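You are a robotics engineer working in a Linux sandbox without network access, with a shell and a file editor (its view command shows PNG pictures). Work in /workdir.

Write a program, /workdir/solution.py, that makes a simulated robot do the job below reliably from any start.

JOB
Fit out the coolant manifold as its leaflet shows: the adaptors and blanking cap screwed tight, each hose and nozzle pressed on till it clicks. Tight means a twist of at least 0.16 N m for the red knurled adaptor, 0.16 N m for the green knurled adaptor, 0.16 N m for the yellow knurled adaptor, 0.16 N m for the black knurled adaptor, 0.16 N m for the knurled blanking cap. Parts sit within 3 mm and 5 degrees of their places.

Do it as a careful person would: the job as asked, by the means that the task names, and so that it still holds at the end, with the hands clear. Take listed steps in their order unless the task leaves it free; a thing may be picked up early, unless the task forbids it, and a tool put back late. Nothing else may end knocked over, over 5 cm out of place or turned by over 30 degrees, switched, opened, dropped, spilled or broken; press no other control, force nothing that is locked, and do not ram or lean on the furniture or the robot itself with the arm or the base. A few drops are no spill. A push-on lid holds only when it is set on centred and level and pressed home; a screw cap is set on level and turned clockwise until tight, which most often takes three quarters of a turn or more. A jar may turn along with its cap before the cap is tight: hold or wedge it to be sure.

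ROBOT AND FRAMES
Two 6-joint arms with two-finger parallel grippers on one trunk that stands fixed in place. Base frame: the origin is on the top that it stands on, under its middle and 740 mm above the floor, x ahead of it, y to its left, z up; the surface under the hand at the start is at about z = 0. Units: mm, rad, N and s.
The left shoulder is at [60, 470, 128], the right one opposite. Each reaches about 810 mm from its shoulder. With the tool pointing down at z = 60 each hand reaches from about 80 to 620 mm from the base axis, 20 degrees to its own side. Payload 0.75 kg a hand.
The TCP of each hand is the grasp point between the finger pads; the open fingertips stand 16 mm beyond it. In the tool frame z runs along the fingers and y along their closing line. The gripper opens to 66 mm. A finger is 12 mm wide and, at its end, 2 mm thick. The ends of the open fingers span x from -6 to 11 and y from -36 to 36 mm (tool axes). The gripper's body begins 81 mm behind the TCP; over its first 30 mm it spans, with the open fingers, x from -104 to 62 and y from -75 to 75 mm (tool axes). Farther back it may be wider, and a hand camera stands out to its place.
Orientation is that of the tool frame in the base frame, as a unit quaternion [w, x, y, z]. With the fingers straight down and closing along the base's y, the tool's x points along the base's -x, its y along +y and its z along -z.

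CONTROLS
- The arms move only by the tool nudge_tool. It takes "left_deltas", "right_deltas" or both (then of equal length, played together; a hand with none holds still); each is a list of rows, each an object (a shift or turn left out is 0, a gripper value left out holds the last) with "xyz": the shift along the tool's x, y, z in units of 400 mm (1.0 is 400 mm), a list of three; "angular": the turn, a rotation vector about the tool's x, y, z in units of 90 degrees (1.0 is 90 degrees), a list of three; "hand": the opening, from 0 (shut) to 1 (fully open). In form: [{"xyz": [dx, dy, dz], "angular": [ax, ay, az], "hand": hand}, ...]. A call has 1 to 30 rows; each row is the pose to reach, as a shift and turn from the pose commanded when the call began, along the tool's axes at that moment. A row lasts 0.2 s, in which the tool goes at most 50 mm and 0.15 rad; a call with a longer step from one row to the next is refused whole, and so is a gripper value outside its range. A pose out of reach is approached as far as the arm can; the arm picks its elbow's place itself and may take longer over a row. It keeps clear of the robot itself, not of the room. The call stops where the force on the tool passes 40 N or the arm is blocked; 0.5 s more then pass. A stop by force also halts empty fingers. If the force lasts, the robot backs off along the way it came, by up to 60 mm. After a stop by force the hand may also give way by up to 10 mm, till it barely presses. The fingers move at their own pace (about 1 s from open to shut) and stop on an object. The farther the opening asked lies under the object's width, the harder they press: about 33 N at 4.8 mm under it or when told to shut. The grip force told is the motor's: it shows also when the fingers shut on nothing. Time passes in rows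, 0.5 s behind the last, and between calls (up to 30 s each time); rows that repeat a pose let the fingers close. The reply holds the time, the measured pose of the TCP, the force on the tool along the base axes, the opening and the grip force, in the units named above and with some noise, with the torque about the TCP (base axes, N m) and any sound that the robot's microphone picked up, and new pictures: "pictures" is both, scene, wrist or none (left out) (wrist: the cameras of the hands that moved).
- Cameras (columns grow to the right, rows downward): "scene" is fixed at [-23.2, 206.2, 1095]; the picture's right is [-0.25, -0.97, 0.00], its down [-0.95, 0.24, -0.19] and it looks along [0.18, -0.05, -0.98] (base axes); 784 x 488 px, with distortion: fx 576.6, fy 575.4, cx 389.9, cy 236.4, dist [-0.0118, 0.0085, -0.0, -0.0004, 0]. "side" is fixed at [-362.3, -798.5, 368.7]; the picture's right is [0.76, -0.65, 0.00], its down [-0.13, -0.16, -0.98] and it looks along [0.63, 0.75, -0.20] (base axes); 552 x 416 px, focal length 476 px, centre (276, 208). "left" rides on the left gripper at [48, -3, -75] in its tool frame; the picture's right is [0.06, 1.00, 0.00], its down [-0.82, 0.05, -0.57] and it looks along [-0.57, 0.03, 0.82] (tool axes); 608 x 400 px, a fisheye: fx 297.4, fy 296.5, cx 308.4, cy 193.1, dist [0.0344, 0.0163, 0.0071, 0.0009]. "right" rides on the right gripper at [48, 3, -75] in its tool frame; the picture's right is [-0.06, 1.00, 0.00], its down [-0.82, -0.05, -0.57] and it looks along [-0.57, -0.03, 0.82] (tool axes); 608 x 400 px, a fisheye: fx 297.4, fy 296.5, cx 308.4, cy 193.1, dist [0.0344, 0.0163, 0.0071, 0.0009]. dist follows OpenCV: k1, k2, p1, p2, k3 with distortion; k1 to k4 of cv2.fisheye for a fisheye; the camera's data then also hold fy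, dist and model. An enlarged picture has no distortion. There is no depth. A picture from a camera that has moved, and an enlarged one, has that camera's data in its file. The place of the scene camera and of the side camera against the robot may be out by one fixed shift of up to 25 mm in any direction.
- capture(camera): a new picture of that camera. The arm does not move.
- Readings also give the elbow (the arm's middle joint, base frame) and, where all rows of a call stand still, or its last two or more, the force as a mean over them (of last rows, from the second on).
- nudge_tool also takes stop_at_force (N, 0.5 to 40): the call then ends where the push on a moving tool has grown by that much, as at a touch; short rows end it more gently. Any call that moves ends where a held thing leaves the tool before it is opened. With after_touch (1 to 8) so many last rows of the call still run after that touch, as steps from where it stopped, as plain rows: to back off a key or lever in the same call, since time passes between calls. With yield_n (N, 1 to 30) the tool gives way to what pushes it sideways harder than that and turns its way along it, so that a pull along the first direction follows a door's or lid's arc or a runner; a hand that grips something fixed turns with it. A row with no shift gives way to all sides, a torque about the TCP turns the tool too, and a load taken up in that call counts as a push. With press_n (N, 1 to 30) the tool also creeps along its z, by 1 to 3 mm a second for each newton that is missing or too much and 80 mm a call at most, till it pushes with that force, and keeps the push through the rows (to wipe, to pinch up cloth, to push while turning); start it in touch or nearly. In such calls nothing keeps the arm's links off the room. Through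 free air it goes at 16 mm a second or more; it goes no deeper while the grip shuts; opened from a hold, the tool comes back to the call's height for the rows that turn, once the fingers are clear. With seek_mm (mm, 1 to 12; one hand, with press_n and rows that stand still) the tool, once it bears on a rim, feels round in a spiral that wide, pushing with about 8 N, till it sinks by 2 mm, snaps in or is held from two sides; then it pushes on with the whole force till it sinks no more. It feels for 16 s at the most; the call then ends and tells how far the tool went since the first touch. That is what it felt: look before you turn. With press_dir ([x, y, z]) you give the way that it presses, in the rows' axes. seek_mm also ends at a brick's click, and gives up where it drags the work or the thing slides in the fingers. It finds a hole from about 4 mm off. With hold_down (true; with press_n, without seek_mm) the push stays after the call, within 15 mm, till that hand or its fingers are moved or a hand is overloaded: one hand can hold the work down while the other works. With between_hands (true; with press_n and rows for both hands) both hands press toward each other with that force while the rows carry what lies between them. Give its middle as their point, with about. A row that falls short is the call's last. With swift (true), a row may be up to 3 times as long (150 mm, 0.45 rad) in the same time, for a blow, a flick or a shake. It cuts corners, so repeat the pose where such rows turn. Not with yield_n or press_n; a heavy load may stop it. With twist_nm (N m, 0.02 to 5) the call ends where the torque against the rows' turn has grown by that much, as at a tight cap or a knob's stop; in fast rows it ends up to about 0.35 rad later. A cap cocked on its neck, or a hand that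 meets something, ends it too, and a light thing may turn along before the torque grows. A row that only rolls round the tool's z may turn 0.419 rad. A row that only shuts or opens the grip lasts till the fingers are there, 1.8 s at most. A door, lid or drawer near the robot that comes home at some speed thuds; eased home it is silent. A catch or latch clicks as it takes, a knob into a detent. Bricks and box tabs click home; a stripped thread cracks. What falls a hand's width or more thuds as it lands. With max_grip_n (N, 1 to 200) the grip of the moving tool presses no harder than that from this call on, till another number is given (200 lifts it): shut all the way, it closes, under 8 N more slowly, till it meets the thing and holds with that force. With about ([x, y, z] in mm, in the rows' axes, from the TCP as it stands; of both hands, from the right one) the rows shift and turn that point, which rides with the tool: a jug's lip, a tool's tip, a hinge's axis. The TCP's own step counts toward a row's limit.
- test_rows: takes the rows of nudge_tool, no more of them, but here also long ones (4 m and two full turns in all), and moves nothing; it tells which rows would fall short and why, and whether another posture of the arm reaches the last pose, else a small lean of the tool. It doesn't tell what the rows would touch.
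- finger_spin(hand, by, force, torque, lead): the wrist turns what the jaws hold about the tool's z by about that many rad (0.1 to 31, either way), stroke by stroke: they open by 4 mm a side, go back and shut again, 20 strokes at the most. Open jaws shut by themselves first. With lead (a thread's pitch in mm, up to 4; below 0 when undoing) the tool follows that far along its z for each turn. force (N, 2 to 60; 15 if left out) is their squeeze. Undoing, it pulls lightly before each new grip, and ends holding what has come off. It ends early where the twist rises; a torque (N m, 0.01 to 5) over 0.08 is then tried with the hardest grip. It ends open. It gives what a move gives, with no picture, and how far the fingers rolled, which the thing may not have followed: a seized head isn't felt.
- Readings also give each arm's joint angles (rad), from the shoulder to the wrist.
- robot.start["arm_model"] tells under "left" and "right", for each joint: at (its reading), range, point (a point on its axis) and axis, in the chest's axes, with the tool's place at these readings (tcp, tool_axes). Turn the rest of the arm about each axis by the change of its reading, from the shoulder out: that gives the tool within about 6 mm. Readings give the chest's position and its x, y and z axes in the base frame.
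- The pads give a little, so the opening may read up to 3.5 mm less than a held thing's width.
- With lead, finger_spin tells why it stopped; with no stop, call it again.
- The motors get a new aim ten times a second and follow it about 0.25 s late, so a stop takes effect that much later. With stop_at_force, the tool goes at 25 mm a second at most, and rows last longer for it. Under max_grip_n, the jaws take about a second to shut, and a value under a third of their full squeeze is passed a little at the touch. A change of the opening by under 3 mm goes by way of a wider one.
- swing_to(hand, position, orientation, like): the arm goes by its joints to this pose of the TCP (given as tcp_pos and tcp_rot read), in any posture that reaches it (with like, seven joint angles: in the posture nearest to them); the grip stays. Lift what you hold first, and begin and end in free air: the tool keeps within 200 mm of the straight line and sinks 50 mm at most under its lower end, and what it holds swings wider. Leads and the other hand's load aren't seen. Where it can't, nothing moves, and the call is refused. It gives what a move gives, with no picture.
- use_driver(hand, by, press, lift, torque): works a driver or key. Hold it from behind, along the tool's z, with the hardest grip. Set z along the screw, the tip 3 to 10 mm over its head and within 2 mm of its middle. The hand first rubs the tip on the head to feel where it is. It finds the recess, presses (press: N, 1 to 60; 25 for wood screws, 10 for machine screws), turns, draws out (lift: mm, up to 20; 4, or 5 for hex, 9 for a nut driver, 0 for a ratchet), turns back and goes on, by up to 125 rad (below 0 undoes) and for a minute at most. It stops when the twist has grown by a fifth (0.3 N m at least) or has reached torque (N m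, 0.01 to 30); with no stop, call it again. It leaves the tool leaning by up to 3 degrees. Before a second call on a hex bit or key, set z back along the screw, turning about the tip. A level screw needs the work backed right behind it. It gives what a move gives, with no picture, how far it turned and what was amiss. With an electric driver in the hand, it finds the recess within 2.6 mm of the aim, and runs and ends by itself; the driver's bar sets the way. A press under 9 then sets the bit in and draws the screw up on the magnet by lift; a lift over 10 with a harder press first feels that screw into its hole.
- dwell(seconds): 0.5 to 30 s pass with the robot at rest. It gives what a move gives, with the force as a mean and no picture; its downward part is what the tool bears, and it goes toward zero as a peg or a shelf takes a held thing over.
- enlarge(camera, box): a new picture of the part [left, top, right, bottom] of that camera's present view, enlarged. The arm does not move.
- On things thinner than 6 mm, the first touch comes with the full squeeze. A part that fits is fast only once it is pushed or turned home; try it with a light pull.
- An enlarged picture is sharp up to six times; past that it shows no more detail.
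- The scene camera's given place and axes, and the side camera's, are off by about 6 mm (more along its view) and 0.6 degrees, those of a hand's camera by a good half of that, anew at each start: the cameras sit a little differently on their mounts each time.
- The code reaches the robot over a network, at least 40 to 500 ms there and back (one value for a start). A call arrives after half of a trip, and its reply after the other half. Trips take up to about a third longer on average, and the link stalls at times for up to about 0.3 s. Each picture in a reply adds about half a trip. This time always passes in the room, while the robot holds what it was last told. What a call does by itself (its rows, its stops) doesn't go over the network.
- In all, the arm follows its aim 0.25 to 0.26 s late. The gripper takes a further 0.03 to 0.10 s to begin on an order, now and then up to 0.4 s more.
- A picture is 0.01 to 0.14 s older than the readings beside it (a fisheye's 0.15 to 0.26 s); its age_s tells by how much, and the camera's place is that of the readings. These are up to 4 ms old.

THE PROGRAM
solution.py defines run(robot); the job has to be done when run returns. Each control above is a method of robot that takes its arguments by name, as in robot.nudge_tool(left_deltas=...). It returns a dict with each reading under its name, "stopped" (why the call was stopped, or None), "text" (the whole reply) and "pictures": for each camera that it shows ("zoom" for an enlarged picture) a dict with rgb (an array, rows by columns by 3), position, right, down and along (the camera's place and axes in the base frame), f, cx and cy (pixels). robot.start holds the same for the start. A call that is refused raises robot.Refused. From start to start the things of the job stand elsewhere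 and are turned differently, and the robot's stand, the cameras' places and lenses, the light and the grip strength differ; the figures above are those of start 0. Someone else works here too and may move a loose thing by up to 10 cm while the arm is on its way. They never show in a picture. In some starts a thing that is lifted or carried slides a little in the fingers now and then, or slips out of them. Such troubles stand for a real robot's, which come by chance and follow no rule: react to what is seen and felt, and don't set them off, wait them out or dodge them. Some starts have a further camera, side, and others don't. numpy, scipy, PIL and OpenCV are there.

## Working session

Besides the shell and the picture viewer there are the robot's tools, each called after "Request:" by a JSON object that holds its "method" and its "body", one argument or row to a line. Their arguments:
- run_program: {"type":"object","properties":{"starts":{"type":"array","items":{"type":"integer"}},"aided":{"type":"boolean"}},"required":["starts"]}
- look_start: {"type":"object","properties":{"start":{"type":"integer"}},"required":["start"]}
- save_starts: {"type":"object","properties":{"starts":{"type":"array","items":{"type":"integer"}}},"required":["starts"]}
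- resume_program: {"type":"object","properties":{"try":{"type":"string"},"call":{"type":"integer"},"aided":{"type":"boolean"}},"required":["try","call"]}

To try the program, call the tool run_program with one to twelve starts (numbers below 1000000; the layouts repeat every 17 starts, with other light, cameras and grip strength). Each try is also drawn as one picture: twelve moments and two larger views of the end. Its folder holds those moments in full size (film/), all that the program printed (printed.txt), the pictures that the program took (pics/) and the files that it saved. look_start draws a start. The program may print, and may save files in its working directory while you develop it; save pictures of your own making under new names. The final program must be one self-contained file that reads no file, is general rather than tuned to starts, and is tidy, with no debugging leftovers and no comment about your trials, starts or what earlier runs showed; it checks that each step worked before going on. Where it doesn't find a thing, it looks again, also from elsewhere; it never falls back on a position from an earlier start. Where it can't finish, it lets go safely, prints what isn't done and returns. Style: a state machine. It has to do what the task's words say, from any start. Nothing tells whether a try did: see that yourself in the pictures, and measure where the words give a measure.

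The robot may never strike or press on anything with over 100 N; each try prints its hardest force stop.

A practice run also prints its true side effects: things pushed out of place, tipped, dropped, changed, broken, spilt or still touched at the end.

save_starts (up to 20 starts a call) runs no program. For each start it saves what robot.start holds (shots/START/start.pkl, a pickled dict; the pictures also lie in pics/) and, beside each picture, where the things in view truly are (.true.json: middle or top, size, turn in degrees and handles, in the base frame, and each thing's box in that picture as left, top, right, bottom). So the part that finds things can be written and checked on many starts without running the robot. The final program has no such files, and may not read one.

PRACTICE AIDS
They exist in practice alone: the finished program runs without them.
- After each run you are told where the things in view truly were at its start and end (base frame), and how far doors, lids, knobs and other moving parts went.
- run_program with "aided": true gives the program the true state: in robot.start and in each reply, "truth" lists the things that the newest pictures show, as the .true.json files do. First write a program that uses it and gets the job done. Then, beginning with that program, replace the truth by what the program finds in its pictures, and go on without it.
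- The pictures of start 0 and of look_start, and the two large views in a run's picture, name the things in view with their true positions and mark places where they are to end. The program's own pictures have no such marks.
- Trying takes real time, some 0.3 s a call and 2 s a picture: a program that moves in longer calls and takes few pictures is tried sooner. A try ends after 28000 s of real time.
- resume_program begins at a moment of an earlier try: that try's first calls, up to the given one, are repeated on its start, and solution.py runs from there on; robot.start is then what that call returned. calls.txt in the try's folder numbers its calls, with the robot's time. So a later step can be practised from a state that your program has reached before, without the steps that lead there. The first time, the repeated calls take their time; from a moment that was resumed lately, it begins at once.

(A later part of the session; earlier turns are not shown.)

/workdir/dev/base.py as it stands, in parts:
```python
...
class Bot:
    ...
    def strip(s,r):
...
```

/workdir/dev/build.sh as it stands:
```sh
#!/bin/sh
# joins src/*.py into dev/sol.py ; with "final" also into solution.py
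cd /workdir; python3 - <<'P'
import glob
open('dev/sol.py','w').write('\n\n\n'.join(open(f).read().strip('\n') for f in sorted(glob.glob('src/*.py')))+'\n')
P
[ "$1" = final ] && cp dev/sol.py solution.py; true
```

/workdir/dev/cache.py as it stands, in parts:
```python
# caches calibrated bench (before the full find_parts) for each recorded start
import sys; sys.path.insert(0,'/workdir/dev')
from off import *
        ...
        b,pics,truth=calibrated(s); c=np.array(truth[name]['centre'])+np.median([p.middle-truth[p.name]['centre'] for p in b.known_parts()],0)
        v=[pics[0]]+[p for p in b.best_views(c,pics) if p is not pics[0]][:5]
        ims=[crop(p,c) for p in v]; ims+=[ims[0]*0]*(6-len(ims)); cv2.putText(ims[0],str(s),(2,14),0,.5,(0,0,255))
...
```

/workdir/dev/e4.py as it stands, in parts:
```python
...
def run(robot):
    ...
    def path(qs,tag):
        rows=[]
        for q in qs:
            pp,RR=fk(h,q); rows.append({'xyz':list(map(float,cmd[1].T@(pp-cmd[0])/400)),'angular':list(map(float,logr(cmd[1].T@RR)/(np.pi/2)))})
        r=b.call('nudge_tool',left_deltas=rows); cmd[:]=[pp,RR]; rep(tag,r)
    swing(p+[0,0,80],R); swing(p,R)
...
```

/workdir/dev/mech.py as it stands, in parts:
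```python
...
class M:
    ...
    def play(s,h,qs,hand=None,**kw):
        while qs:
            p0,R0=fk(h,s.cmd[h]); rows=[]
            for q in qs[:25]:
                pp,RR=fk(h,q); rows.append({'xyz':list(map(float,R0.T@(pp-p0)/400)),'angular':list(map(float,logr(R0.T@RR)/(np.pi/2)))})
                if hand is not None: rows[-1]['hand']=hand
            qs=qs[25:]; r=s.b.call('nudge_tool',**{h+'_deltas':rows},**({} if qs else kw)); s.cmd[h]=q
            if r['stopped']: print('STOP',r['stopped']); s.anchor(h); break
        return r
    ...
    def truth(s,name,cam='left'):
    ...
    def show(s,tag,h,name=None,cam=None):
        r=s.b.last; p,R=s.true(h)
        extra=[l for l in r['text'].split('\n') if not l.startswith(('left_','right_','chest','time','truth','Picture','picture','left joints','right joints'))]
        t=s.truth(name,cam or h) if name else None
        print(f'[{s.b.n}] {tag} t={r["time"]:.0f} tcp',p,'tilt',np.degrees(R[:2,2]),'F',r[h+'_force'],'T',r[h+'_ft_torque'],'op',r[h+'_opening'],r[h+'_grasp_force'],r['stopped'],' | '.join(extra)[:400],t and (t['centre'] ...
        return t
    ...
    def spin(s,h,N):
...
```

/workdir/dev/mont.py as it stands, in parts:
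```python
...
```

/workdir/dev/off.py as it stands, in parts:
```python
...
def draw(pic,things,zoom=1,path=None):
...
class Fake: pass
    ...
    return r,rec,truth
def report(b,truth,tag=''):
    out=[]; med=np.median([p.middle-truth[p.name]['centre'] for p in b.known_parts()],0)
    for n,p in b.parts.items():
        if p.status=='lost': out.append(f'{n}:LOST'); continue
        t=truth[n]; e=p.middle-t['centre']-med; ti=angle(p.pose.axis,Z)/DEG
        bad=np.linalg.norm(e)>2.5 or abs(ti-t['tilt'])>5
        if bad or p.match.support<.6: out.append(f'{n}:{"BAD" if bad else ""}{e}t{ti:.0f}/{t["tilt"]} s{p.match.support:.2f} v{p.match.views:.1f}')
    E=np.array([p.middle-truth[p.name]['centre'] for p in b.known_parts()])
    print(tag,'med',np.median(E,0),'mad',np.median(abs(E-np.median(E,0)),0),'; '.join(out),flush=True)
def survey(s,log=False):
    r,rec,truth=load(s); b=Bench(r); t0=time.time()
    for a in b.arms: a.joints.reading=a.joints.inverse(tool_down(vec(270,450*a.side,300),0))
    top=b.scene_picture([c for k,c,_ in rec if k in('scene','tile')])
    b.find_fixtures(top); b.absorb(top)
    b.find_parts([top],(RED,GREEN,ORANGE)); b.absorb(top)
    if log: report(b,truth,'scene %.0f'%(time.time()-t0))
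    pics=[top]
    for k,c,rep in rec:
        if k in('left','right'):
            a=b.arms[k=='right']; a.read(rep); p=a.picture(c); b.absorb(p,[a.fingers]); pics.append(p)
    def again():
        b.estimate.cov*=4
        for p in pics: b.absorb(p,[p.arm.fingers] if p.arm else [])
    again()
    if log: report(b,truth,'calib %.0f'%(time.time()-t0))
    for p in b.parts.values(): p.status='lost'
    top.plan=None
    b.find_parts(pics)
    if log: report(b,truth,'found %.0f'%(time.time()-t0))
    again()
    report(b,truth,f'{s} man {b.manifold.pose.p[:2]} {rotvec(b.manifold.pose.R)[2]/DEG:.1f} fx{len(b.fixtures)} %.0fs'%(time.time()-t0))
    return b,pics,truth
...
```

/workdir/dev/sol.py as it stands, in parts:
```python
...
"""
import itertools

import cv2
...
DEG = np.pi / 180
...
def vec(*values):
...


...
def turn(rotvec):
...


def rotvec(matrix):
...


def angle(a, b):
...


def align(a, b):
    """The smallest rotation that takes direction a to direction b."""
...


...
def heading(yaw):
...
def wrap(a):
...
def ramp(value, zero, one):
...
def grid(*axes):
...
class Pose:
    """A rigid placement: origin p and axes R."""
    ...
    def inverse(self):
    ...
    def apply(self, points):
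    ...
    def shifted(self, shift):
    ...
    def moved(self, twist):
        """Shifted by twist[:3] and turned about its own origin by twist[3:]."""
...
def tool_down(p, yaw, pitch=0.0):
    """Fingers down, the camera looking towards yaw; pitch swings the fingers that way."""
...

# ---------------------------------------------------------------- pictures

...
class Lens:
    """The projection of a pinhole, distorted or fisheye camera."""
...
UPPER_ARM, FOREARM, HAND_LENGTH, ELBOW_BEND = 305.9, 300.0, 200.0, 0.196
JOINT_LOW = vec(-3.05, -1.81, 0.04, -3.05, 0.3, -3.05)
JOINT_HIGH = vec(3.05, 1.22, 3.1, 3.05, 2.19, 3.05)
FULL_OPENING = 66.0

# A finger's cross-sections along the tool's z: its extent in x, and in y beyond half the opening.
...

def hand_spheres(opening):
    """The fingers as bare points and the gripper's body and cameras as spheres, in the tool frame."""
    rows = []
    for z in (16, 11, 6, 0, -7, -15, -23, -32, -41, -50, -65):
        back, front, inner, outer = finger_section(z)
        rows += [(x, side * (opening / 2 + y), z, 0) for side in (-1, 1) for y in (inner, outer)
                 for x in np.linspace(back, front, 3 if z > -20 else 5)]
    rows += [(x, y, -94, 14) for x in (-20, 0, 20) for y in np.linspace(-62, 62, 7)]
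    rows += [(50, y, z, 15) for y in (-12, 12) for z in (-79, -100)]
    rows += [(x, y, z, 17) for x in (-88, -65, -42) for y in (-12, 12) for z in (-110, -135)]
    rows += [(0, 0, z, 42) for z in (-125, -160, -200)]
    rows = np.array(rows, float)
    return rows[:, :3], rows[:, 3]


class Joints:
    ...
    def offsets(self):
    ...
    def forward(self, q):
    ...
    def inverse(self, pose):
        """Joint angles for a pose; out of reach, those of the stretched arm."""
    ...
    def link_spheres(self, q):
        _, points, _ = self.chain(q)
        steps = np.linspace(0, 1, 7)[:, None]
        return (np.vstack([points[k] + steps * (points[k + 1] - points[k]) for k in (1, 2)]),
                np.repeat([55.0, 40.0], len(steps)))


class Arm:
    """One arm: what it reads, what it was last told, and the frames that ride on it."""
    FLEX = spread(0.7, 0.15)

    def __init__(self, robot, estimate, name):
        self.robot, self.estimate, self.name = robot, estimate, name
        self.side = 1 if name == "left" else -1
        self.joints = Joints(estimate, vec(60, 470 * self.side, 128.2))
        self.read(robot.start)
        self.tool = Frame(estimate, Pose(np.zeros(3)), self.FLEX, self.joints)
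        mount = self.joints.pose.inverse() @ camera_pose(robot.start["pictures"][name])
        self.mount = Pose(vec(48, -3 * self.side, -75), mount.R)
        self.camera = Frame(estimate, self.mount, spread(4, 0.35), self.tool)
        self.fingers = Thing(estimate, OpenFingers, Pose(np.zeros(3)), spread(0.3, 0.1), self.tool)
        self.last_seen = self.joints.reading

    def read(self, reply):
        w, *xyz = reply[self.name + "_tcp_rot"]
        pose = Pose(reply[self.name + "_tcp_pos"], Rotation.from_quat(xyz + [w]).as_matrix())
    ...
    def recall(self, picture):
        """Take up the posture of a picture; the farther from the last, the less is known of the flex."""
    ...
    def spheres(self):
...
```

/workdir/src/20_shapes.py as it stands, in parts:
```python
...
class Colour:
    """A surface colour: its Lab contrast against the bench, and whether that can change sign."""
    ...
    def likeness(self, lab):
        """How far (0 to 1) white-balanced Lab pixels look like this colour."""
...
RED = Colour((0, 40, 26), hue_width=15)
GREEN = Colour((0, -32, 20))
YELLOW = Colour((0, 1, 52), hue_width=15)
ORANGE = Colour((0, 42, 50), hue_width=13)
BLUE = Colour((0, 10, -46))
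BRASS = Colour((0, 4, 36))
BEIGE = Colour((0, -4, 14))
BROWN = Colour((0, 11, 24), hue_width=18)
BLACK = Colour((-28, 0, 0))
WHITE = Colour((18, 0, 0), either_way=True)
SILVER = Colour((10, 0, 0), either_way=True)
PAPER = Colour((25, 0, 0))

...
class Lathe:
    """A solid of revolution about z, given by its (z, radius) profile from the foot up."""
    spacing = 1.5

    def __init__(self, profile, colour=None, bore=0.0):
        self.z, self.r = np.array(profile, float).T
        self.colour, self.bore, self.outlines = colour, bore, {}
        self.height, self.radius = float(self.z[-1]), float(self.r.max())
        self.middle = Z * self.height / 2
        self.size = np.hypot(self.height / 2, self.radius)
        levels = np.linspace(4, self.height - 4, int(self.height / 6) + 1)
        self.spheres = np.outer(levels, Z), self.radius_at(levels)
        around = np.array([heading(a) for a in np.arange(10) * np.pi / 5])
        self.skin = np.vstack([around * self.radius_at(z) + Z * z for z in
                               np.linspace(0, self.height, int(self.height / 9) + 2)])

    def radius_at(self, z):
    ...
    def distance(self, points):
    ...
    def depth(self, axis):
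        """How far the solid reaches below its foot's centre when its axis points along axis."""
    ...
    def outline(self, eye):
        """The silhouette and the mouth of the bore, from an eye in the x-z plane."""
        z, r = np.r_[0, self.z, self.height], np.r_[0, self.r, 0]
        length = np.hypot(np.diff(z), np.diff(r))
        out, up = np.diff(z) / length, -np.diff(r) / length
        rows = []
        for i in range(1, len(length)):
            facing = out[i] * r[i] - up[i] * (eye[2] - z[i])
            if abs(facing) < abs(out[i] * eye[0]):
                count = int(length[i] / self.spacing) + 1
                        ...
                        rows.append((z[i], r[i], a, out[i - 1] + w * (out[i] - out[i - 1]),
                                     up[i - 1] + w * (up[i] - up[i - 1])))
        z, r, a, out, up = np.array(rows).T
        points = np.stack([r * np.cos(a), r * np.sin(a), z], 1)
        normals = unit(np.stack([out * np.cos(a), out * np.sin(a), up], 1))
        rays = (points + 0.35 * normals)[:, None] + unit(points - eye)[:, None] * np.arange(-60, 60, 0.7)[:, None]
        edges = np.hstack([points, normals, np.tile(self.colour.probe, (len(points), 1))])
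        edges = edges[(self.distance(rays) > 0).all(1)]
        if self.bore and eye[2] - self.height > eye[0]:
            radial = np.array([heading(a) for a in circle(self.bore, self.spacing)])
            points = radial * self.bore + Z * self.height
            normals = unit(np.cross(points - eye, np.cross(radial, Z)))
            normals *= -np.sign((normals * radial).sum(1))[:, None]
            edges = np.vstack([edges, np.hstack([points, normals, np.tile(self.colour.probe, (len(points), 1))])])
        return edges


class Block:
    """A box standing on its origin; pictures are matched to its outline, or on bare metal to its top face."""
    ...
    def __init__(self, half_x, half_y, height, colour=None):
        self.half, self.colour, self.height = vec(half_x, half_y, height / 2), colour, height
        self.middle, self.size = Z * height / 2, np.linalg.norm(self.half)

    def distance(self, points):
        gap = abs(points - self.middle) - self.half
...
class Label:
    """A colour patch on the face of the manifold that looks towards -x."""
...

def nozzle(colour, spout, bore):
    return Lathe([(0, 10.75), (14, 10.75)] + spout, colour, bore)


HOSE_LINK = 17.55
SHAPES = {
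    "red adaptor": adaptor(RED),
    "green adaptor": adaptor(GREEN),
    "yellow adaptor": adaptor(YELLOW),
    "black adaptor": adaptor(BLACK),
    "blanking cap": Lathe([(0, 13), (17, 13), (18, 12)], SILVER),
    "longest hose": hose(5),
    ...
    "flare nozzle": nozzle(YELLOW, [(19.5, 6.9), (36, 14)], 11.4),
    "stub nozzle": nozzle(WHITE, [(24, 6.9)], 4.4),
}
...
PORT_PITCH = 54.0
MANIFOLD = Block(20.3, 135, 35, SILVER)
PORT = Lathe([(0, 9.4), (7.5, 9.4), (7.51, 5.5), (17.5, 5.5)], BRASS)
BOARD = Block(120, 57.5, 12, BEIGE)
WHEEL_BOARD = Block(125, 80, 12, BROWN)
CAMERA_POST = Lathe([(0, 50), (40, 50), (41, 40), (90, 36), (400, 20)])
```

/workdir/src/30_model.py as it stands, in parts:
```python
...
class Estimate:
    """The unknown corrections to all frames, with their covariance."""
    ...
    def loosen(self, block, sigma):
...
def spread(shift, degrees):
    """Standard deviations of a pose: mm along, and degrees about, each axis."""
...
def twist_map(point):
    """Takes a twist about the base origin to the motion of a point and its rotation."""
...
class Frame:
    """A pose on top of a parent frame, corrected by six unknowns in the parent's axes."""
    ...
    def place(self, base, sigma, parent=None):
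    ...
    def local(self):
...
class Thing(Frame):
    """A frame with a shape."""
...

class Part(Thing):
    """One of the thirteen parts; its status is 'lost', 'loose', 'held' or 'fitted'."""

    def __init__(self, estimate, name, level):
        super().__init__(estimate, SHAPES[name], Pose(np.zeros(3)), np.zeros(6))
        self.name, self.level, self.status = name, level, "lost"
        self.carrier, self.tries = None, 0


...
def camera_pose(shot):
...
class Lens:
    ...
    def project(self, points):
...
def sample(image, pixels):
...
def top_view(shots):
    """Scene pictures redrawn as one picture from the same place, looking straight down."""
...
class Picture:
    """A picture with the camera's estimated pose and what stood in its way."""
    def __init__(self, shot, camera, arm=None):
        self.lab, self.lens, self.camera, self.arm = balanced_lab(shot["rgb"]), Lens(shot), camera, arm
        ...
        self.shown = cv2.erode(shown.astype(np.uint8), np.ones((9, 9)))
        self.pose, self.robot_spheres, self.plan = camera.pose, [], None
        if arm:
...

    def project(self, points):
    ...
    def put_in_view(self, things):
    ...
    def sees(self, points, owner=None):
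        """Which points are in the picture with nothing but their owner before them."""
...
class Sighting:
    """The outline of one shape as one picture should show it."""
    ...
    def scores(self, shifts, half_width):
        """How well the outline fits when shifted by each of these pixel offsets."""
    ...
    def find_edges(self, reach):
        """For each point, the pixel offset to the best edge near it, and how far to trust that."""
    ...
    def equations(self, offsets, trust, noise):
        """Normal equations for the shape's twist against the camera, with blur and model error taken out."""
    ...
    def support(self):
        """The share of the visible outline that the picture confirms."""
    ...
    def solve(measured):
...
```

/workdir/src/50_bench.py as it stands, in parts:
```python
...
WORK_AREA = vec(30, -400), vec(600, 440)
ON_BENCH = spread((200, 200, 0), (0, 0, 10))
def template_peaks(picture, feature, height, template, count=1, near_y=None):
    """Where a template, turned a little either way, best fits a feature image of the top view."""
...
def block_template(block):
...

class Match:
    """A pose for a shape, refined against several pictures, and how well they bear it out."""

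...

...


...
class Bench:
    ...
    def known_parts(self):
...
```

```bash
cd /workdir && python3 - <<'P'
s=open('src/20_shapes.py').read()
s=s.replace('''WHITE = Colour((18, 0, 0), either_way=True)
SILVER = Colour((10, 0, 0), either_way=True)
''','''GREY = Colour((18, 0, 0), either_way=True)
''')
s=s.replace('(18, 12)], SILVER)','(18, 12)], GREY)').replace('nozzle(WHITE,','nozzle(GREY,').replace('135, 35, SILVER)','135, 35, GREY)')
s=s.replace('''CAMERA_POST = Lathe([(0, 50), (40, 50), (41, 40), (90, 36), (400, 20)])''','''
# Things that are only kept clear of, each with its place on what carries it.
ON_ROBOT_STAND = [(Lathe([(0, 50), (40, 50), (41, 40), (90, 36), (500, 20)]), (0, 0, 0))]
ON_ROBOT_STAND += [(Lathe([(0, 110), (25, 110), (26, 65), (100, 65)]), (60, y, 0)) for y in (-470, 470)]
ON_MANIFOLD = [(Block(13, 8, 26), (33, 0, 0)), (Block(10, 12, 12), (30, 97, 0)), (Block(10, 12, 12), (30, -97, 0))]
ON_BOARD = [(Lathe([(0, 7), (7, 7)]), (x, y, 12)) for x in (-90, -30, 30, 90) for y in (-30, 30)]
ON_WHEEL_BOARD = [(Block(110, 62, 60), (0, 0, 0)), (Block(95, 215, 270), (255, -187, 0)),
                  (Lathe([(0, 32), (70, 32), (71, 20), (200, 20)]), (84, 38, 0))]''')
s=s.replace("""        levels = np.linspace(4, self.height - 4, int(self.height / 6) + 1)
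        self.spheres = np.outer(levels, Z), self.radius_at(levels)
""","""        levels = np.linspace(4, self.height - 4, min(int(self.height / 6) + 1, 24))
        self.spheres = np.outer(levels, Z), self.radius_at(levels)
""")
open('src/20_shapes.py','w').write(s)

s=open('src/30_model.py').read()
s=s.replace('''class Part(Thing):''','''class Fixed:
    """A shape at a known place on a parent frame."""

    def __init__(self, shape, local, parent):
        self.shape, self.local, self.parent = shape, local, parent

    @property
    def pose(self):
        return self.parent.pose @ self.local

    def jacobian(self):
        return self.parent.jacobian()


class Part(Thing):''')
s=s.replace('''        self.carrier, self.tries = None, 0
''','''        self.tries = 0
''')
s=s.replace("self.pose, self.robot_spheres, self.plan = camera.pose, [], None","self.pose, self.robot_spheres = camera.pose, []")
open('src/30_model.py','w').write(s)

s=open('src/50_bench.py').read()
a=s.index('class Match:'); 
s=s[:a]+'''def roundness(light, seen):
    """How strongly a plan view has edges in all directions round each place."""
    gx, gy = cv2.Sobel(light, -1, 1, 0) / 8, cv2.Sobel(light, -1, 0, 1) / 8
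    keep = cv2.erode(seen.astype(np.uint8), np.ones((3, 3))) / np.maximum(np.hypot(gx, gy), 8)
    xx, xy, yy = (cv2.GaussianBlur(a * b * keep ** 2, (0, 0), 3.2) for a, b in ((gx, gx), (gx, gy), (gy, gy)))
    return np.sqrt(np.maximum((xx + yy) / 2 - np.hypot((xx - yy) / 2, xy), 0))


def sightings(part, pose, pictures):
    return [seen for seen in (Sighting(picture, part.shape, pose, part) for picture in pictures) if seen]


def scan(part, pose, pictures, shifts):
    """The best of these shifts over the bench for a pose, with its score."""
    total, weights = np.zeros(len(shifts)), 0.3
    for seen in sightings(part, pose, pictures):
        pixels = seen.picture.project(seen.middle + shifts) - seen.picture.project(seen.middle)
        weight = min(seen.scale, 1.5) * len(seen.points) / seen.whole
        total, weights = total + weight * seen.scores(pixels, max(1.5, 1.5 * seen.scale)), weights + weight
    return total.max() / weights, pose.shifted(shifts[total.argmax()])


def best_views(spot, pictures):
    probe = spot + grid([-8, 8], [-8, 8], [0, 10])
    worth = [picture.sees(probe).mean() * min(picture.lens.focal[0] / np.linalg.norm(spot - picture.pose.p), 1.4)
             for picture in pictures]
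    return [pictures[k] for k in np.argsort(worth)[::-1][:7] if worth[k] > 0.15]


class Match:
    """A pose for a part, refined against several pictures, and how well they bear it out."""

    def __init__(self, part, pose, pictures, sigma):
        shape, correction = part.shape, np.zeros(6)
        centred = Pose(pose.apply(shape.middle), pose.R)
        for reach in (3, 2, 2, 1.5, 1.2):
            h, b = np.diag(sigma ** -2), -correction / sigma ** 2
            for seen in sightings(part, pose, pictures):
                about = twist_map(-seen.middle)
                h_twist, b_twist = seen.equations(*seen.find_edges(reach), 0.6 * reach)
                h, b = h + about.T @ h_twist @ about, b + about.T @ b_twist
            correction += np.linalg.solve(h, b)
            pose = centred.moved(correction) @ Pose(-shape.middle)
        self.part, self.shape, self.pose = part, shape, pose
        seen = sightings(part, pose, pictures)
        weights = np.array([min(s.scale, 1.5) * len(s.points) for s in seen])
        self.views = sum(len(s.points) / s.whole for s in seen)
        self.support = weights @ [s.support() for s in seen] / weights.sum() if seen else 0.0
        rarity = np.interp(angle(pose.axis, Z) / DEG, [5, 10, 125, 150], [0, 0.05, 0.05, 0.15])
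        self.evidence = (self.support - 0.4 - rarity) * np.mean([s.whole for s in seen]) ** 0.3 if seen else -1.0

    def overlaps(self, other):
        core = self.pose.apply(self.shape.spheres[0])
        return other.shape.distance(other.pose.local(core)).min() < 1


class Bench:
    """Everything on the bench, as the pictures have shown it."""

    def __init__(self, robot):
        self.estimate = Estimate()
        self.arms = [Arm(robot, self.estimate, name) for name in ("left", "right")]
        self.scene_camera, self.manifold = None, None
        self.ports, self.boards, self.pegs, self.labels, self.fixtures = [], [], [], [], []
        self.fixtures += self.fixed_on(Frame(self.estimate, Pose(np.zeros(3)), np.zeros(6)), ON_ROBOT_STAND)
        self.parts = {name: Part(self.estimate, name, level)
                      for _, stack in LEAFLET for level, name in enumerate(stack)}

    @staticmethod
    def fixed_on(parent, entries):
        return [Fixed(shape, Pose(place), parent) for shape, place in entries]

    def parts_that_are(self, *statuses):
        return [part for part in self.parts.values() if part.status in statuses]

    def solids(self):
        return self.fixtures + self.boards + self.pegs + self.parts_that_are("loose", "fitted")

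    def things(self):
        return self.solids() + self.labels + self.parts_that_are("held")

    def scene_picture(self, shots):
        view = top_view(shots)
        if self.scene_camera is None:
            self.scene_camera = Frame(self.estimate, camera_pose(view), spread(18, 0.6))
        picture = Picture(view, self.scene_camera)
        picture.robot_spheres = [arm.spheres() for arm in self.arms]
        return picture

    def absorb(self, picture):
        """Fit the model to a picture, old or new."""
        for thing in self.boards + self.parts_that_are("loose"):
            self.estimate.loosen(thing.block, spread((0.15, 0.15, 0), 0))
        things, arm = self.things(), picture.arm
        if arm:
            reading = arm.joints.reading
            arm.recall(picture)
            things += [arm.fingers] * (picture.opening > FULL_OPENING - 1)
        absorb(self.estimate, picture, things)
        if arm:
            arm.joints.reading = reading

    def find_fixtures(self, picture):
        """The manifold, the boards and the leaflet, from the top view; False if there is no manifold."""
        lab = picture.lab
        found = template_peaks(picture, BRASS.likeness(lab), 44, ports_template)
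        if not found:
            return False
        self.manifold = Thing(self.estimate, MANIFOLD, found[0], ON_BENCH)
        for k, (colour, _) in enumerate(LEAFLET):
            y = (2 - k) * PORT_PITCH
            self.ports.append(Thing(self.estimate, PORT, Pose(vec(0, y, MANIFOLD.height)),
                                    spread((0.1, 0.1, 0), 0), self.manifold))
            if colour:
                self.labels.append(Fixed(Label(colour), Pose(vec(-20.5, y, 17)), self.manifold))
        self.fixtures += [self.manifold] + self.ports + self.fixed_on(self.manifold, ON_MANIFOLD)
        for pose in template_peaks(picture, BEIGE.likeness(lab), 12, block_template(BOARD), count=2):
            self.boards.append(Thing(self.estimate, BOARD, pose, ON_BENCH))
            self.pegs += self.fixed_on(self.boards[-1], ON_BOARD)
        for pose in template_peaks(picture, BROWN.likeness(lab), 12, block_template(WHEEL_BOARD)):
            board = Thing(self.estimate, WHEEL_BOARD, pose, ON_BENCH)
            self.fixtures += [board] + self.fixed_on(board, ON_WHEEL_BOARD)
        for pose in template_peaks(picture, PAPER.likeness(lab), 2, leaflet_template, near_y=found[0].p[1]):
            sheet = pose @ Pose(np.zeros(3), turn(Y * 26 * DEG)) @ Pose(vec(40, 0, 0))
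            self.fixtures.append(Fixed(Block(40, 215, 300), found[0].inverse() @ sheet, self.manifold))
        return True

    def floor(self, point):
        """The height of what a part at this point would stand on."""
        on_board = any(board.shape.distance(board.pose.local(vec(*point[:2], 6))) < 0 for board in self.boards)
        return BOARD.height if on_board else 0.0

    def spots(self, colour, pictures):
        """Free places where the pictures show this colour or, for grey, anything round; the clearest first."""
        xs, ys = (np.arange(low, high, 3.0) for low, high in zip(*WORK_AREA))
        points = grid(xs, ys, [12]).reshape(len(xs), len(ys), 3)
        total, weights = 0, 0.2
        for picture in pictures:
            seen = np.array([picture.sees(row) for row in points])
            lab = sample(picture.lab, picture.project(points))
            shown = (2 * roundness(lab[..., 0], seen) if colour is GREY
                     else cv2.GaussianBlur(colour.likeness(lab), (0, 0), 1.5))
            nearness = picture.lens.focal[0] / np.linalg.norm(points - picture.pose.p, axis=-1)
            weight = seen * np.minimum(nearness, 1.2) ** 2
            total, weights = total + weight * shown, weights + weight
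        presence = total / weights
        for thing in self.fixtures + self.parts_that_are("loose", "fitted"):
            presence *= thing.shape.distance(thing.pose.local(points)) > 3
        spots = []
        while presence.max() > 0.2 and len(spots) < 12:
            spots.append(points[np.unravel_index(presence.argmax(), presence.shape)])
            presence[np.linalg.norm(points - spots[-1], axis=-1) < 24] = 0
        return spots

    def resting(self, shape, spot, axis):
        """The pose in which a shape with this axis lies with its middle over a spot."""
        foot = spot - axis * shape.height / 2
        return Pose(vec(*foot[:2], self.floor(spot) + shape.depth(axis)), align(Z, axis))

    def match(self, part, spot, pictures, toppled):
        """The best pose of a part near a spot: upright, or else leaning, lying or upside down."""
        shape, steps = part.shape, np.arange(-14, 15, 2.0)
        if not toppled:
            poses = [Pose(vec(*spot[:2], z)) for z in {self.floor(spot + 14 * heading(a)) for a in range(6)}]
            poses = [scan(part, pose, pictures, grid(steps, steps, [0]))[1] for pose in poses]
            return max((Match(part, pose, pictures, spread((6, 6, 1), 1)) for pose in poses),
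                       key=lambda match: match.evidence)
        slants = [(25, 8), (90, 24 if shape.height > 55 else 12)]
        slants += [(108, 12)] * ("nozzle" in part.name) + [(179, 1)] * (shape.height < 40)
        tried = []
        for slant, count in slants:
            for yaw in np.arange(count) * 2 * np.pi / count:
                axis = heading(yaw) * np.sin(slant * DEG) + Z * np.cos(slant * DEG)
                shifts = grid(steps * max(1.0, shape.height / 45), steps, [0]) @ turn(Z * yaw).T
                tried.append(scan(part, self.resting(shape, spot, axis), pictures[:4], shifts))
        tried.sort(key=lambda entry: -entry[0])
        return max((Match(part, pose, pictures, spread((6, 6, 4), 12)) for _, pose in tried[:5]),
                   key=lambda match: match.evidence)

    def find_parts(self, pictures, colours=(RED, GREEN, ORANGE, YELLOW, BLUE, BLACK, GREY)):
        """Look for the lost parts, also where they last were, in pictures whose poses are known."""
        for colour in colours:
            lost = [part for part in self.parts_that_are("lost") if part.shape.colour is colour]
            if not lost:
                continue
            for picture in pictures:
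                picture.put_in_view(self.things())
            spots = self.spots(colour, pictures)
            options = {part: [Match(part, part.pose, best_views(part.middle, pictures), spread(3, 2))]
                       for part in lost}
            for toppled in (False, True):
                for spot in spots:
                    views = best_views(spot, pictures)
                    for part in lost:
                        options[part].append(self.match(part, spot, views, toppled))
                chosen = self.assign(options)
                sure = [match for match in chosen if match.support > 0.82]
                spots = [spot for spot in spots
                         if all(match.shape.distance(match.pose.local(spot)) > 10 for match in sure)]
                spots = spots[:3 * (len(lost) - len(sure))]
            for match in chosen:
                self.set_down(match.part, match.pose, 200)
                match.part.match = match

    def assign(self, options):
        """The set of matches, one to a part at most and none in another's place, with the most evidence."""
        shortlists, taken = [], self.fixtures + self.parts_that_are("loose", "fitted")
        for matches in options.values():
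            fair = [match for match in matches if match.support > 0.5 and match.views > 0.6
                    and not any(match.overlaps(other) for other in taken)]
            shortlists.append(sorted(fair, key=lambda match: -match.evidence)[:6] + [None])
        sets = [[match for match in choice if match] for choice in itertools.product(*shortlists)]
        sets.sort(key=lambda chosen: -sum(match.evidence for match in chosen))
        return next(chosen for chosen in sets
                    if not any(a.overlaps(b) for a, b in itertools.combinations(chosen, 2)))

    def set_down(self, part, pose, doubt):
        """Enter a part as loose on the bench; one that is nearly upright stands flat."""
        part.status = "loose"
        floors = [z for z in (0, BOARD.height) if abs(pose.p[2] - z) < 3]
        if angle(pose.axis, Z) < 7 * DEG and floors:
            foot = pose.apply(part.shape.middle)
            part.place(Pose(vec(*foot[:2], floors[0])), spread((doubt, doubt, 0.2), (0.2, 0.2, 0)))
        else:
            part.place(pose, spread((doubt, doubt, 3), 6))
'''
open('src/50_bench.py','w').write(s)

s=open('dev/off.py').read()
s=s.replace("b.known_parts()","b.parts_that_are('loose')").replace("b.absorb(p,[a.fingers])","b.absorb(p)").replace("b.absorb(p,[p.arm.fingers] if p.arm else [])","b.absorb(p)").replace("    top.plan=None\n","")
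a=s.index('def report'); z=s.index('def survey')
s=s[:a]+'''def similarity(b,truth):
    K=b.parts_that_are('loose'); P=np.array([p.middle for p in K]); T=np.array([truth[p.name]['centre'] for p in K]); w=np.linalg.norm(P-T-np.median(P-T,0),axis=1)<8
    A_=np.c_[T[:,0]+1j*T[:,1],np.ones(len(T))]; c=np.linalg.lstsq(A_[w],(P[:,0]+1j*P[:,1])[w],rcond=None)[0]
    def f(t): u=c[0]*(t[0]+1j*t[1])+c[1]; return vec(u.real,u.imag,t[2])
    return f,c
def report(b,truth,tag=''):
    out=[]; f,c=similarity(b,truth); E=[]
    for n,p in b.parts.items():
        if p.status=='lost': out.append(f'{n}:LOST'); continue
        t=truth[n]; e=p.middle-f(t['centre']); ti=angle(p.pose.axis,Z)/DEG; E.append(e)
        bad=np.linalg.norm(e)>2 or abs(ti-t['tilt'])>5
        if bad or p.match.support<.6: out.append(f'{n}:{"BAD" if bad else ""}{e}t{ti:.0f}/{t["tilt"]} s{p.match.support:.2f} v{p.match.views:.1f}')
    print(tag,'scale %.3f yaw %.1f'%(abs(c[0]),np.angle(c[0])/DEG),'mad',np.median(np.abs(E),0),'; '.join(out),flush=True)
'''+s[z:]
s=s.replace("f'{s} man {b.manifold.pose.p[:2]} {rotvec(b.manifold.pose.R)[2]/DEG:.1f} fx{len(b.fixtures)} %.0fs'","f'{s} fx{len(b.solids())} %.0fs'")
open('dev/off.py','w').write(s)
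P
cat > dev/offall.sh <<'P'
cd /workdir; dev/build.sh; export OMP_NUM_THREADS=1 OPENBLAS_NUM_THREADS=1; (python3 dev/off.py 17 18 19 20 21 22 23 24 25 > /tmp/a.txt 2>&1 &  python3 dev/off.py 26 27 28 29 30 31 32 33 > /tmp/b.txt 2>&1; wait); cat /tmp/a.txt /tmp/b.txt
P
sh dev/offall.sh
```

```text
17 fx48 38s scale 1.005 yaw -0.1 mad [0.1 0.1 0.3] blanking cap:BAD[ 0.3  0.1 -1.1]t107/0 s0.75 v3.0
18 fx48 71s scale 1.003 yaw 0.6 mad [0.1 0.4 0.3] needle nozzle:[ 0.1 -0.4 -0.3]t0/0 s0.58 v5.3
19 fx48 43s scale 1.006 yaw 0.6 mad [0.1 0.1 0.3] 
20 fx48 41s scale 1.004 yaw -0.4 mad [0.1 0.1 0.4] 
21 fx48 40s scale 1.006 yaw 0.4 mad [0.2 0.1 0.2] 
22 fx48 39s scale 1.004 yaw 0.0 mad [0.1 0.2 0.4] stub nozzle:BAD[ 0.3 -0.8 -3.1]t115/113 s0.87 v5.0
23 fx48 46s scale 1.005 yaw 0.3 mad [0.2 0.1 0.4] needle nozzle:[ 0.3  0.1 -0.7]t1/0 s0.60 v6.6
24 fx48 42s scale 1.002 yaw 0.6 mad [0.1 0.  0.3] 
25 fx48 43s scale 1.004 yaw 0.4 mad [0.1 0.3 0.4] blanking cap:BAD[-1.  -2.5  3. ]t30/17 s0.68 v5.7
26 fx48 53s scale 1.004 yaw 0.2 mad [0.1 0.1 0.4] 
27 fx48 41s scale 1.005 yaw 0.4 mad [0.1 0.1 0.4] 
28 fx48 38s scale 1.003 yaw 0.4 mad [0.1 0.1 0.3] 
29 fx48 47s scale 1.005 yaw 0.0 mad [0.1 0.1 0.3] 
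30 fx48 57s scale 1.005 yaw -0.8 mad [0.1 0.2 0.4] 
31 fx48 38s scale 1.005 yaw 0.4 mad [0.1 0.2 0.4] 
32 fx48 40s scale 1.004 yaw -0.2 mad [0.1 0.1 0.4] 
33 fx48 37s scale 1.006 yaw 0.2 mad [0.1 0.2 0.3] blanking cap:[-0.2 -0.  -0.3]t0/0 s0.59 v7.0
```

```bash
cd /workdir && sed -i "s/b.known_parts()/b.parts_that_are('loose')/; s/b.absorb(p,\[a.fingers\])/b.absorb(p)/; s/b.absorb(p,\[p.arm.fingers\] if p.arm else \[\])/b.absorb(p)/; s/b.best_views/best_views/" dev/cache.py && export OMP_NUM_THREADS=1 OPENBLAS_NUM_THREADS=1; python3 dev/cache.py "blanking cap" 17 25 33 22
```

```text
17 [ 93.7 307.9   8.9] [597, 337, 223, 5, 263, 492, 80, 283, 552, 484, 290, 193] [array([70.,  1., -3.], dtype=float32), array([42.,  0.,  1.], dtype=float32), array([44., -0.,  2.], dtype=float32)]
25 [383.5 141.2  11.8] [238, 79, 446, 11, 163, 266, 362, 102, 277, 491, 213, 311] [array([49., -1., -2.], dtype=float32), array([92.,  3., -7.], dtype=float32), array([56., -1., -1.], dtype=float32)]
33 [415.9 -43.9   8.7] [119, 151, 314, 225, 190, 2, 297, 181, 338, 383, 97, 252] [array([53., -1., -1.], dtype=float32), array([78.,  0., -3.], dtype=float32), array([53., -0., -1.], dtype=float32)]
22 [175.1 204.    8.9] [453, 55, 7, 272, 303, 155, 66, 71, 92, 154, 478, 357] [array([85.,  1., -3.], dtype=float32), array([87.,  2., -4.], dtype=float32), array([93.,  1., -6.], dtype=float32)]
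```

View /workdir/v/a.png

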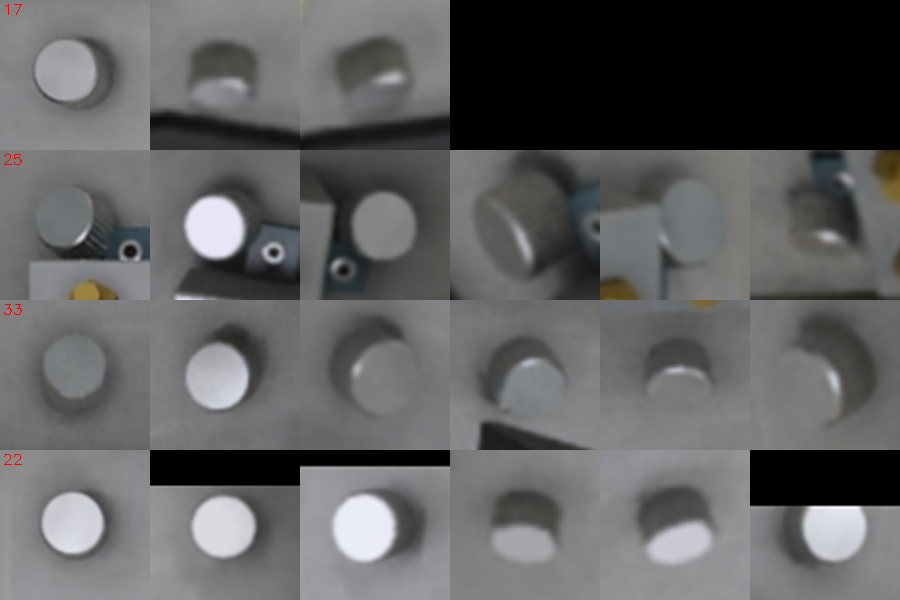

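```bash
cd /workdir && python3 - <<'P'
s=open('src/20_shapes.py').read()
s=s.replace('Lathe([(0, 13), (17, 13), (18, 12)], GREY)','Lathe([(0, 13), (17, 13), (18, 12.3)], GREY, ring=12.3)')
s=s.replace('bore=','ring=').replace('self.bore','self.ring').replace('colour, bore, {}','colour, ring, {}').replace('spout, bore)','spout, ring)').replace('colour, bore)','colour, ring)')
s=s.replace("eye[2] - self.height > eye[0]:","eye[2] - self.height > 0.1 * (14 - self.ring) * eye[0] + 20:")
s=s.replace('"""The silhouette and the mouth of the bore, from an eye in the x-z plane."""','"""The silhouette and the ring on the top face, from an eye in the x-z plane."""')
s=s.replace('''"""A solid of revolution about z, given by its (z, radius) profile from the foot up."""''','''"""A solid of revolution: its (z, radius) profile from the foot up, and a bore or rim that shows on top."""''')
open('src/20_shapes.py','w').write(s)
s=open('src/50_bench.py').read()
s=s.replace("spread((0.1, 0.1, 0), 0), self.manifold","spread((0.1, 0.3, 0), 0), self.manifold")
open('src/50_bench.py','w').write(s)
P
dev/build.sh; export OMP_NUM_THREADS=1 OPENBLAS_NUM_THREADS=1; (python3 dev/off.py 17 22 18 > /tmp/a.txt 2>&1 &  python3 dev/off.py 25 33 30 > /tmp/b.txt 2>&1; wait); cat /tmp/a.txt /tmp/b.txt
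```

```text
17 fx48 37s scale 1.005 yaw -0.1 mad [0.1 0.1 0.3] 
22 fx48 39s scale 1.005 yaw 0.0 mad [0.1 0.1 0.4] stub nozzle:BAD[ 0.4 -0.8 -3.3]t115/113 s0.87 v5.0
18 fx48 65s scale 1.004 yaw 0.6 mad [0.1 0.3 0.4] needle nozzle:[ 0.2 -0.3 -0.3]t0/0 s0.57 v5.3
25 fx48 42s scale 1.005 yaw 0.3 mad [0.1 0.2 0.4] 
33 fx48 38s scale 1.006 yaw 0.2 mad [0.1 0.1 0.3] 
30 fx48 63s scale 1.005 yaw -0.8 mad [0.1 0.2 0.4] 
```

```bash
cd /workdir && python3 - <<'P'
s=open('src/10_geometry.py').read()
s=s.replace("import itertools\n","import enum\nimport functools\nimport itertools\n")
s=s.rstrip('\n')+'''


def tool_for(tool, local, target):
    """A tool pose changed as little as it takes to bring a round part, at local in the tool, to target."""
    now = tool @ local
    swing = align(now.axis, target.axis)
    return Pose(target.p + swing @ (tool.p - now.p), swing @ tool.R)


def axis_frame(p, axis):
    """A pose whose z is this axis and whose y is level."""
    return Pose(p, turn(Z * np.arctan2(axis[1], axis[0])) @ turn(Y * angle(axis, Z)))
'''
open('src/10_geometry.py','w').write(s)

s=open('src/20_shapes.py').read()
s=s.replace("""        self.middle, self.size = Z * height / 2, np.linalg.norm(self.half)
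""","""        self.middle, self.size = Z * height / 2, np.linalg.norm(self.half)
        self.skin = self.middle + self.half * grid(*[(-1, 1)] * 3)
""")
open('src/20_shapes.py','w').write(s)

s=open('src/30_model.py').read()
a=s.index('class Part(Thing):'); z=s.index('# ---------------------------------------------------------------- pictures')
s=s[:a]+'''class Part(Thing):
    """One of the parts; its status is 'lost', 'loose', 'held', 'seated' or 'fitted'."""

    def __init__(self, estimate, name, column, level):
        super().__init__(estimate, SHAPES[name], Pose(np.zeros(3)), np.zeros(6))
        self.name, self.column, self.level, self.status = name, column, level, "lost"
        self.tries, self.searches = 0, 0


'''+s[z:]
open('src/30_model.py','w').write(s)

s=open('src/40_arm.py').read()
s=s.replace('''JOINT_LOW = vec(-3.05, -1.81, 0.04, -3.05, 0.3, -3.05)''','''JOINT_LOW = vec(-3.05, -1.81, 0.42, -3.05, 0.3, -3.05)''')
s=s.replace('''FULL_OPENING = 66.0
''','''SAG = vec(0, -20, -6, 0, 0, 0) / 1000  # a joint's aim less its reading, at rest
PLAY = vec(2, 10, 5, 3, 2, 2) / 1000  # how far friction lets a joint trail its aim
FULL_OPENING = 66.0
''')
s=s.replace("def hand_spheres(opening):","@functools.lru_cache(64)\ndef hand_spheres(opening):")
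s=s.replace('''        steps = np.linspace(0, 1, 7)[:, None]
        return (np.vstack([points[k] + steps * (points[k + 1] - points[k]) for k in (1, 2)]),
                np.repeat([55.0, 40.0], len(steps)))
''','''        steps = np.linspace(0, 1, 7)[:, None]
        centres = np.vstack([points[k] + steps * (points[k + 1] - points[k]) for k in (1, 2)])
        return centres[3:], np.repeat([55.0, 40.0], len(steps))[3:]

    def between(self, start, end, shift, swing):
        """Evenly spaced angles after start and up to end, the tool moving by no more than these steps."""
        poses = [self.forward(q) for q in np.linspace(start, end, 9)]
        pace = max(max(np.linalg.norm(b.p - a.p) / shift, np.linalg.norm(rotvec(a.R.T @ b.R)) / swing)
                   for a, b in zip(poses, poses[1:]))
        return list(np.linspace(start, end, int(max(8 * pace, abs(end - start).max() / swing)) + 2)[1:])


class Trouble(Exception):
    """A step did not go as planned."""
''')
s=s.replace('''        self.last_seen = self.joints.reading

    def read''','''        self.last_seen = self.joints.reading
        self.aim, self.strain = self.joints.reading + SAG, np.zeros(6)

    def read''')
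s=s.rstrip('\n')+'''

    def solve(self, tool, margin=0.0):
        """The readings at which the tool truly has this pose, or None if the arm can't take it."""
        reading = self.joints.inverse(tool @ self.tool.local.inverse()) - self.joints.offsets
        return reading if (reading > JOINT_LOW + margin).all() and (reading < JOINT_HIGH - margin).all() else None

    def reach(self, tool):
        reading = self.solve(tool)
        if reading is None:
            raise Trouble("a pose is out of reach")
        return reading

    def raised(self, reading, rise):
        """A posture with the hand higher, and drawn in if the arm is too short for that."""
        pose = self.joints.forward(reading).shifted(Z * rise)
        wrist = pose.p - pose.axis * HAND_LENGTH - self.joints.shoulder
        room = np.sqrt(max(595 ** 2 - wrist[2] ** 2, 1)) / np.linalg.norm(wrist[:2])
        pose = pose.shifted(wrist * (X + Y) * min(room - 1, 0))
        higher = reading + wrap(self.joints.inverse(pose) - reading)
        return np.clip(higher, JOINT_LOW, JOINT_HIGH) if rise else reading

    def nudge(self, rows, **options):
        reply = self.robot.nudge_tool(**{self.name + "_deltas": rows}, **options)
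        self.read(reply)
        if reply["stopped"] or options:
            self.aim, self.strain = self.joints.reading + SAG, np.zeros(6)
        if reply["stopped"] and not options:
            raise Trouble(reply["stopped"])
        return reply

    def send(self, aims):
        for first in range(0, len(aims), 24):
            base, some = self.joints.forward(self.aim).inverse(), aims[first:first + 24]
            self.aim = some[-1]
            self.nudge([{"xyz": (step.p / 400).tolist(), "angular": (rotvec(step.R) / (np.pi / 2)).tolist()}
                        for step in (base @ self.joints.forward(aim) for aim in some)])

    def follow(self, readings):
        """Move through these readings, taking up a joint's play wherever it turns round."""
        last = self.joints.reading
        trail = np.clip(self.aim - SAG - last, -PLAY, PLAY)
        self.strain += self.aim - SAG - last - trail
        self.aim, aims = last + SAG + trail, []
        for reading in readings:
            trail = trail + (np.sign(reading - last) * PLAY - trail) * ramp(abs(reading - last), 0, 0.004)
            aims.append(reading + SAG + trail)
            last = reading
        self.send(aims)

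    def relax(self):
        """Take off the push that has built up since the last touch began."""
        self.send([self.joints.reading + SAG - self.strain])
        self.aim, self.strain = self.joints.reading + SAG, np.zeros(6)

    def travel(self, postures):
        readings = [self.joints.reading]
        for posture in postures:
            readings += self.joints.between(readings[-1], posture, 32, 0.1) + [posture]
        self.follow(readings[1:])

    def settle(self, tool, tolerance=0.5):
        for _ in range(5):
            error = self.tool.pose.p - tool.p
            if np.linalg.norm(error[:2]) < tolerance and abs(error[2]) < 2 and angle(self.tool.pose.axis, tool.axis) < 0.01:
                break
            self.follow(self.joints.between(self.joints.reading, self.reach(tool), 15, 0.06))

    def lift(self, rise):
        """Go straight up, as far as the arm can."""
        start, reading = self.tool.pose, self.joints.reading
        readings = [self.solve(start.shifted(Z * z)) for z in np.r_[2, 5, 10:rise:10, rise]]
        readings = list(itertools.takewhile(lambda q: q is not None and abs(q - reading).max() < 1.5, readings))
        if readings:
            self.follow(readings + readings[-1:])

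    def lower(self, tool, step, steer=True):
        """Go down to a pose step by step until something stops the hand; the height that is left."""
        gap, stalls = self.tool.pose.p[2] - tool.p[2], 0
        while gap > 0.5 and stalls < 2:
            drop = min(step, gap, 0.5 * gap + 1.5)
            below = tool.shifted(Z * (gap - drop)) if steer else self.tool.pose.shifted(-Z * drop)
            self.follow([self.reach(below)])
            last, gap = gap, self.tool.pose.p[2] - tool.p[2]
            stalls = stalls + 1 if last - gap < 0.35 * drop else 0
        return gap

    def grip(self, opening):
        self.nudge([{"hand": opening / FULL_OPENING}] * 2)

    def roll(self, by, **options):
        """Turn the hand about its own axis, clockwise as seen from behind."""
        steps = np.linspace(0, by, int(abs(by) / 0.35) + 2)[1:]
        self.aim = self.aim + vec(0, 0, 0, 0, 0, by)
        return self.nudge([{"angular": [0, 0, step / (np.pi / 2)]} for step in steps], **options)
'''
open('src/40_arm.py','w').write(s)

s=open('src/50_bench.py').read()
s=s.replace('''        self.parts = {name: Part(self.estimate, name, level)
                      for _, stack in LEAFLET for level, name in enumerate(stack)}''','''        self.parts = {name: Part(self.estimate, name, column, level)
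                      for column, (_, stack) in enumerate(LEAFLET) for level, name in enumerate(stack)}''')
s=s.replace('parts_that_are("loose", "fitted")','parts_that_are("loose", "seated", "fitted")')
s=s.replace('''    def solids(self):''','''    def carrier(self, part):
        """The port or the part that a part goes onto."""
        return self.parts[LEAFLET[part.column][1][part.level - 1]] if part.level else self.ports[part.column]

    def solids(self):''')
s=s.replace('''    def find_fixtures(self, picture):''','''    def refit(self, pictures):
        """Go over pictures again, now that their poses are roughly known."""
        self.estimate.cov *= 4
        for picture in pictures:
            self.absorb(picture)

    def find_fixtures(self, picture):''')
s=s.replace('''            arm.recall(picture)
''','''            arm.recall(picture)
            self.estimate.loosen(arm.joints.block, np.full(6, 0.02 * DEG))
''')
open('src/50_bench.py','w').write(s)
P
cat > src/60_plan.py <<'P'
# ---------------------------------------------------------------- planning

CONTACT = vec(1.5, 0, 10)  # where the pads bear on a part, in the tool frame
SPINS = [Pose(np.zeros(3), turn(Z * k * 15 * DEG)) for k in range(24)]
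DETOUR_COST = 3.0


def overlap(part):
    """How far a part sinks over its carrier's top when it is just set on."""
    return 9.0 if part.level else 5.8


def holds(part):
    """The ways a part can sit between the fingers, as its pose in the tool frame, each with a cost."""
    heights = [10, 7 + HOSE_LINK, 7 + 2 * HOSE_LINK][:int(part.shape.height / 26)] if part.level == 1 else [10, 12.5]
    leans = np.arange(-75, 76, 15) if angle(part.pose.axis, Z) < 135 * DEG else (-135, -120, 120, 135)
    return [(Pose(CONTACT, turn(Y * (180 + lean) * DEG)) @ Pose(-Z * height), 0.25 * k)
            for k, height in enumerate(heights) for lean in leans]


def loose_opening(part):
    return 2 * part.shape.radius + 12


class Move:
    """A tool pose that is reached from straight above, with the part's pose in the tool and on the bench."""

    def __init__(self, arm, local, target, opening, rise):
        self.arm, self.local, self.target, self.opening, self.rise = arm, local, target, opening, rise
        self.tool, self.cost, self.onto_carrier = target @ local.inverse(), np.inf, False


def cheapest(moves):
    return min((move for move in moves if move and move.cost < np.inf), key=lambda move: move.cost, default=None)


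class Planner:
    """Chooses grips, places and routes that keep clear of everything on the bench as it now stands."""
    HORIZON = 25.0

    def __init__(self, bench):
        self.bench, self.solids = bench, [(thing, thing.pose) for thing in bench.solids()]
        skins = [pose.apply(thing.shape.skin) for thing, pose in self.solids]
        self.low, self.high = (np.array([extreme(skin, 0) for skin in skins]) for extreme in (np.min, np.max))

    def gaps(self, centres, radii, ignore=()):
        """Each sphere's distance from the nearest solid, up to the horizon."""
        gaps, pad = np.full(len(centres), self.HORIZON), (radii + self.HORIZON)[:, None]
        low, high = centres - pad, centres + pad
        for k in np.flatnonzero((self.low < high.max(0)).all(1) & (self.high > low.min(0)).all(1)):
            thing, pose = self.solids[k]
            near = ((low < self.high[k]) & (high > self.low[k])).all(1)
            if thing not in ignore and near.any():
                gaps[near] = np.minimum(gaps[near], thing.shape.distance(pose.local(centres[near])) - radii[near])
        return gaps

    def rate(self, move, ignore=(), extra=0.0):
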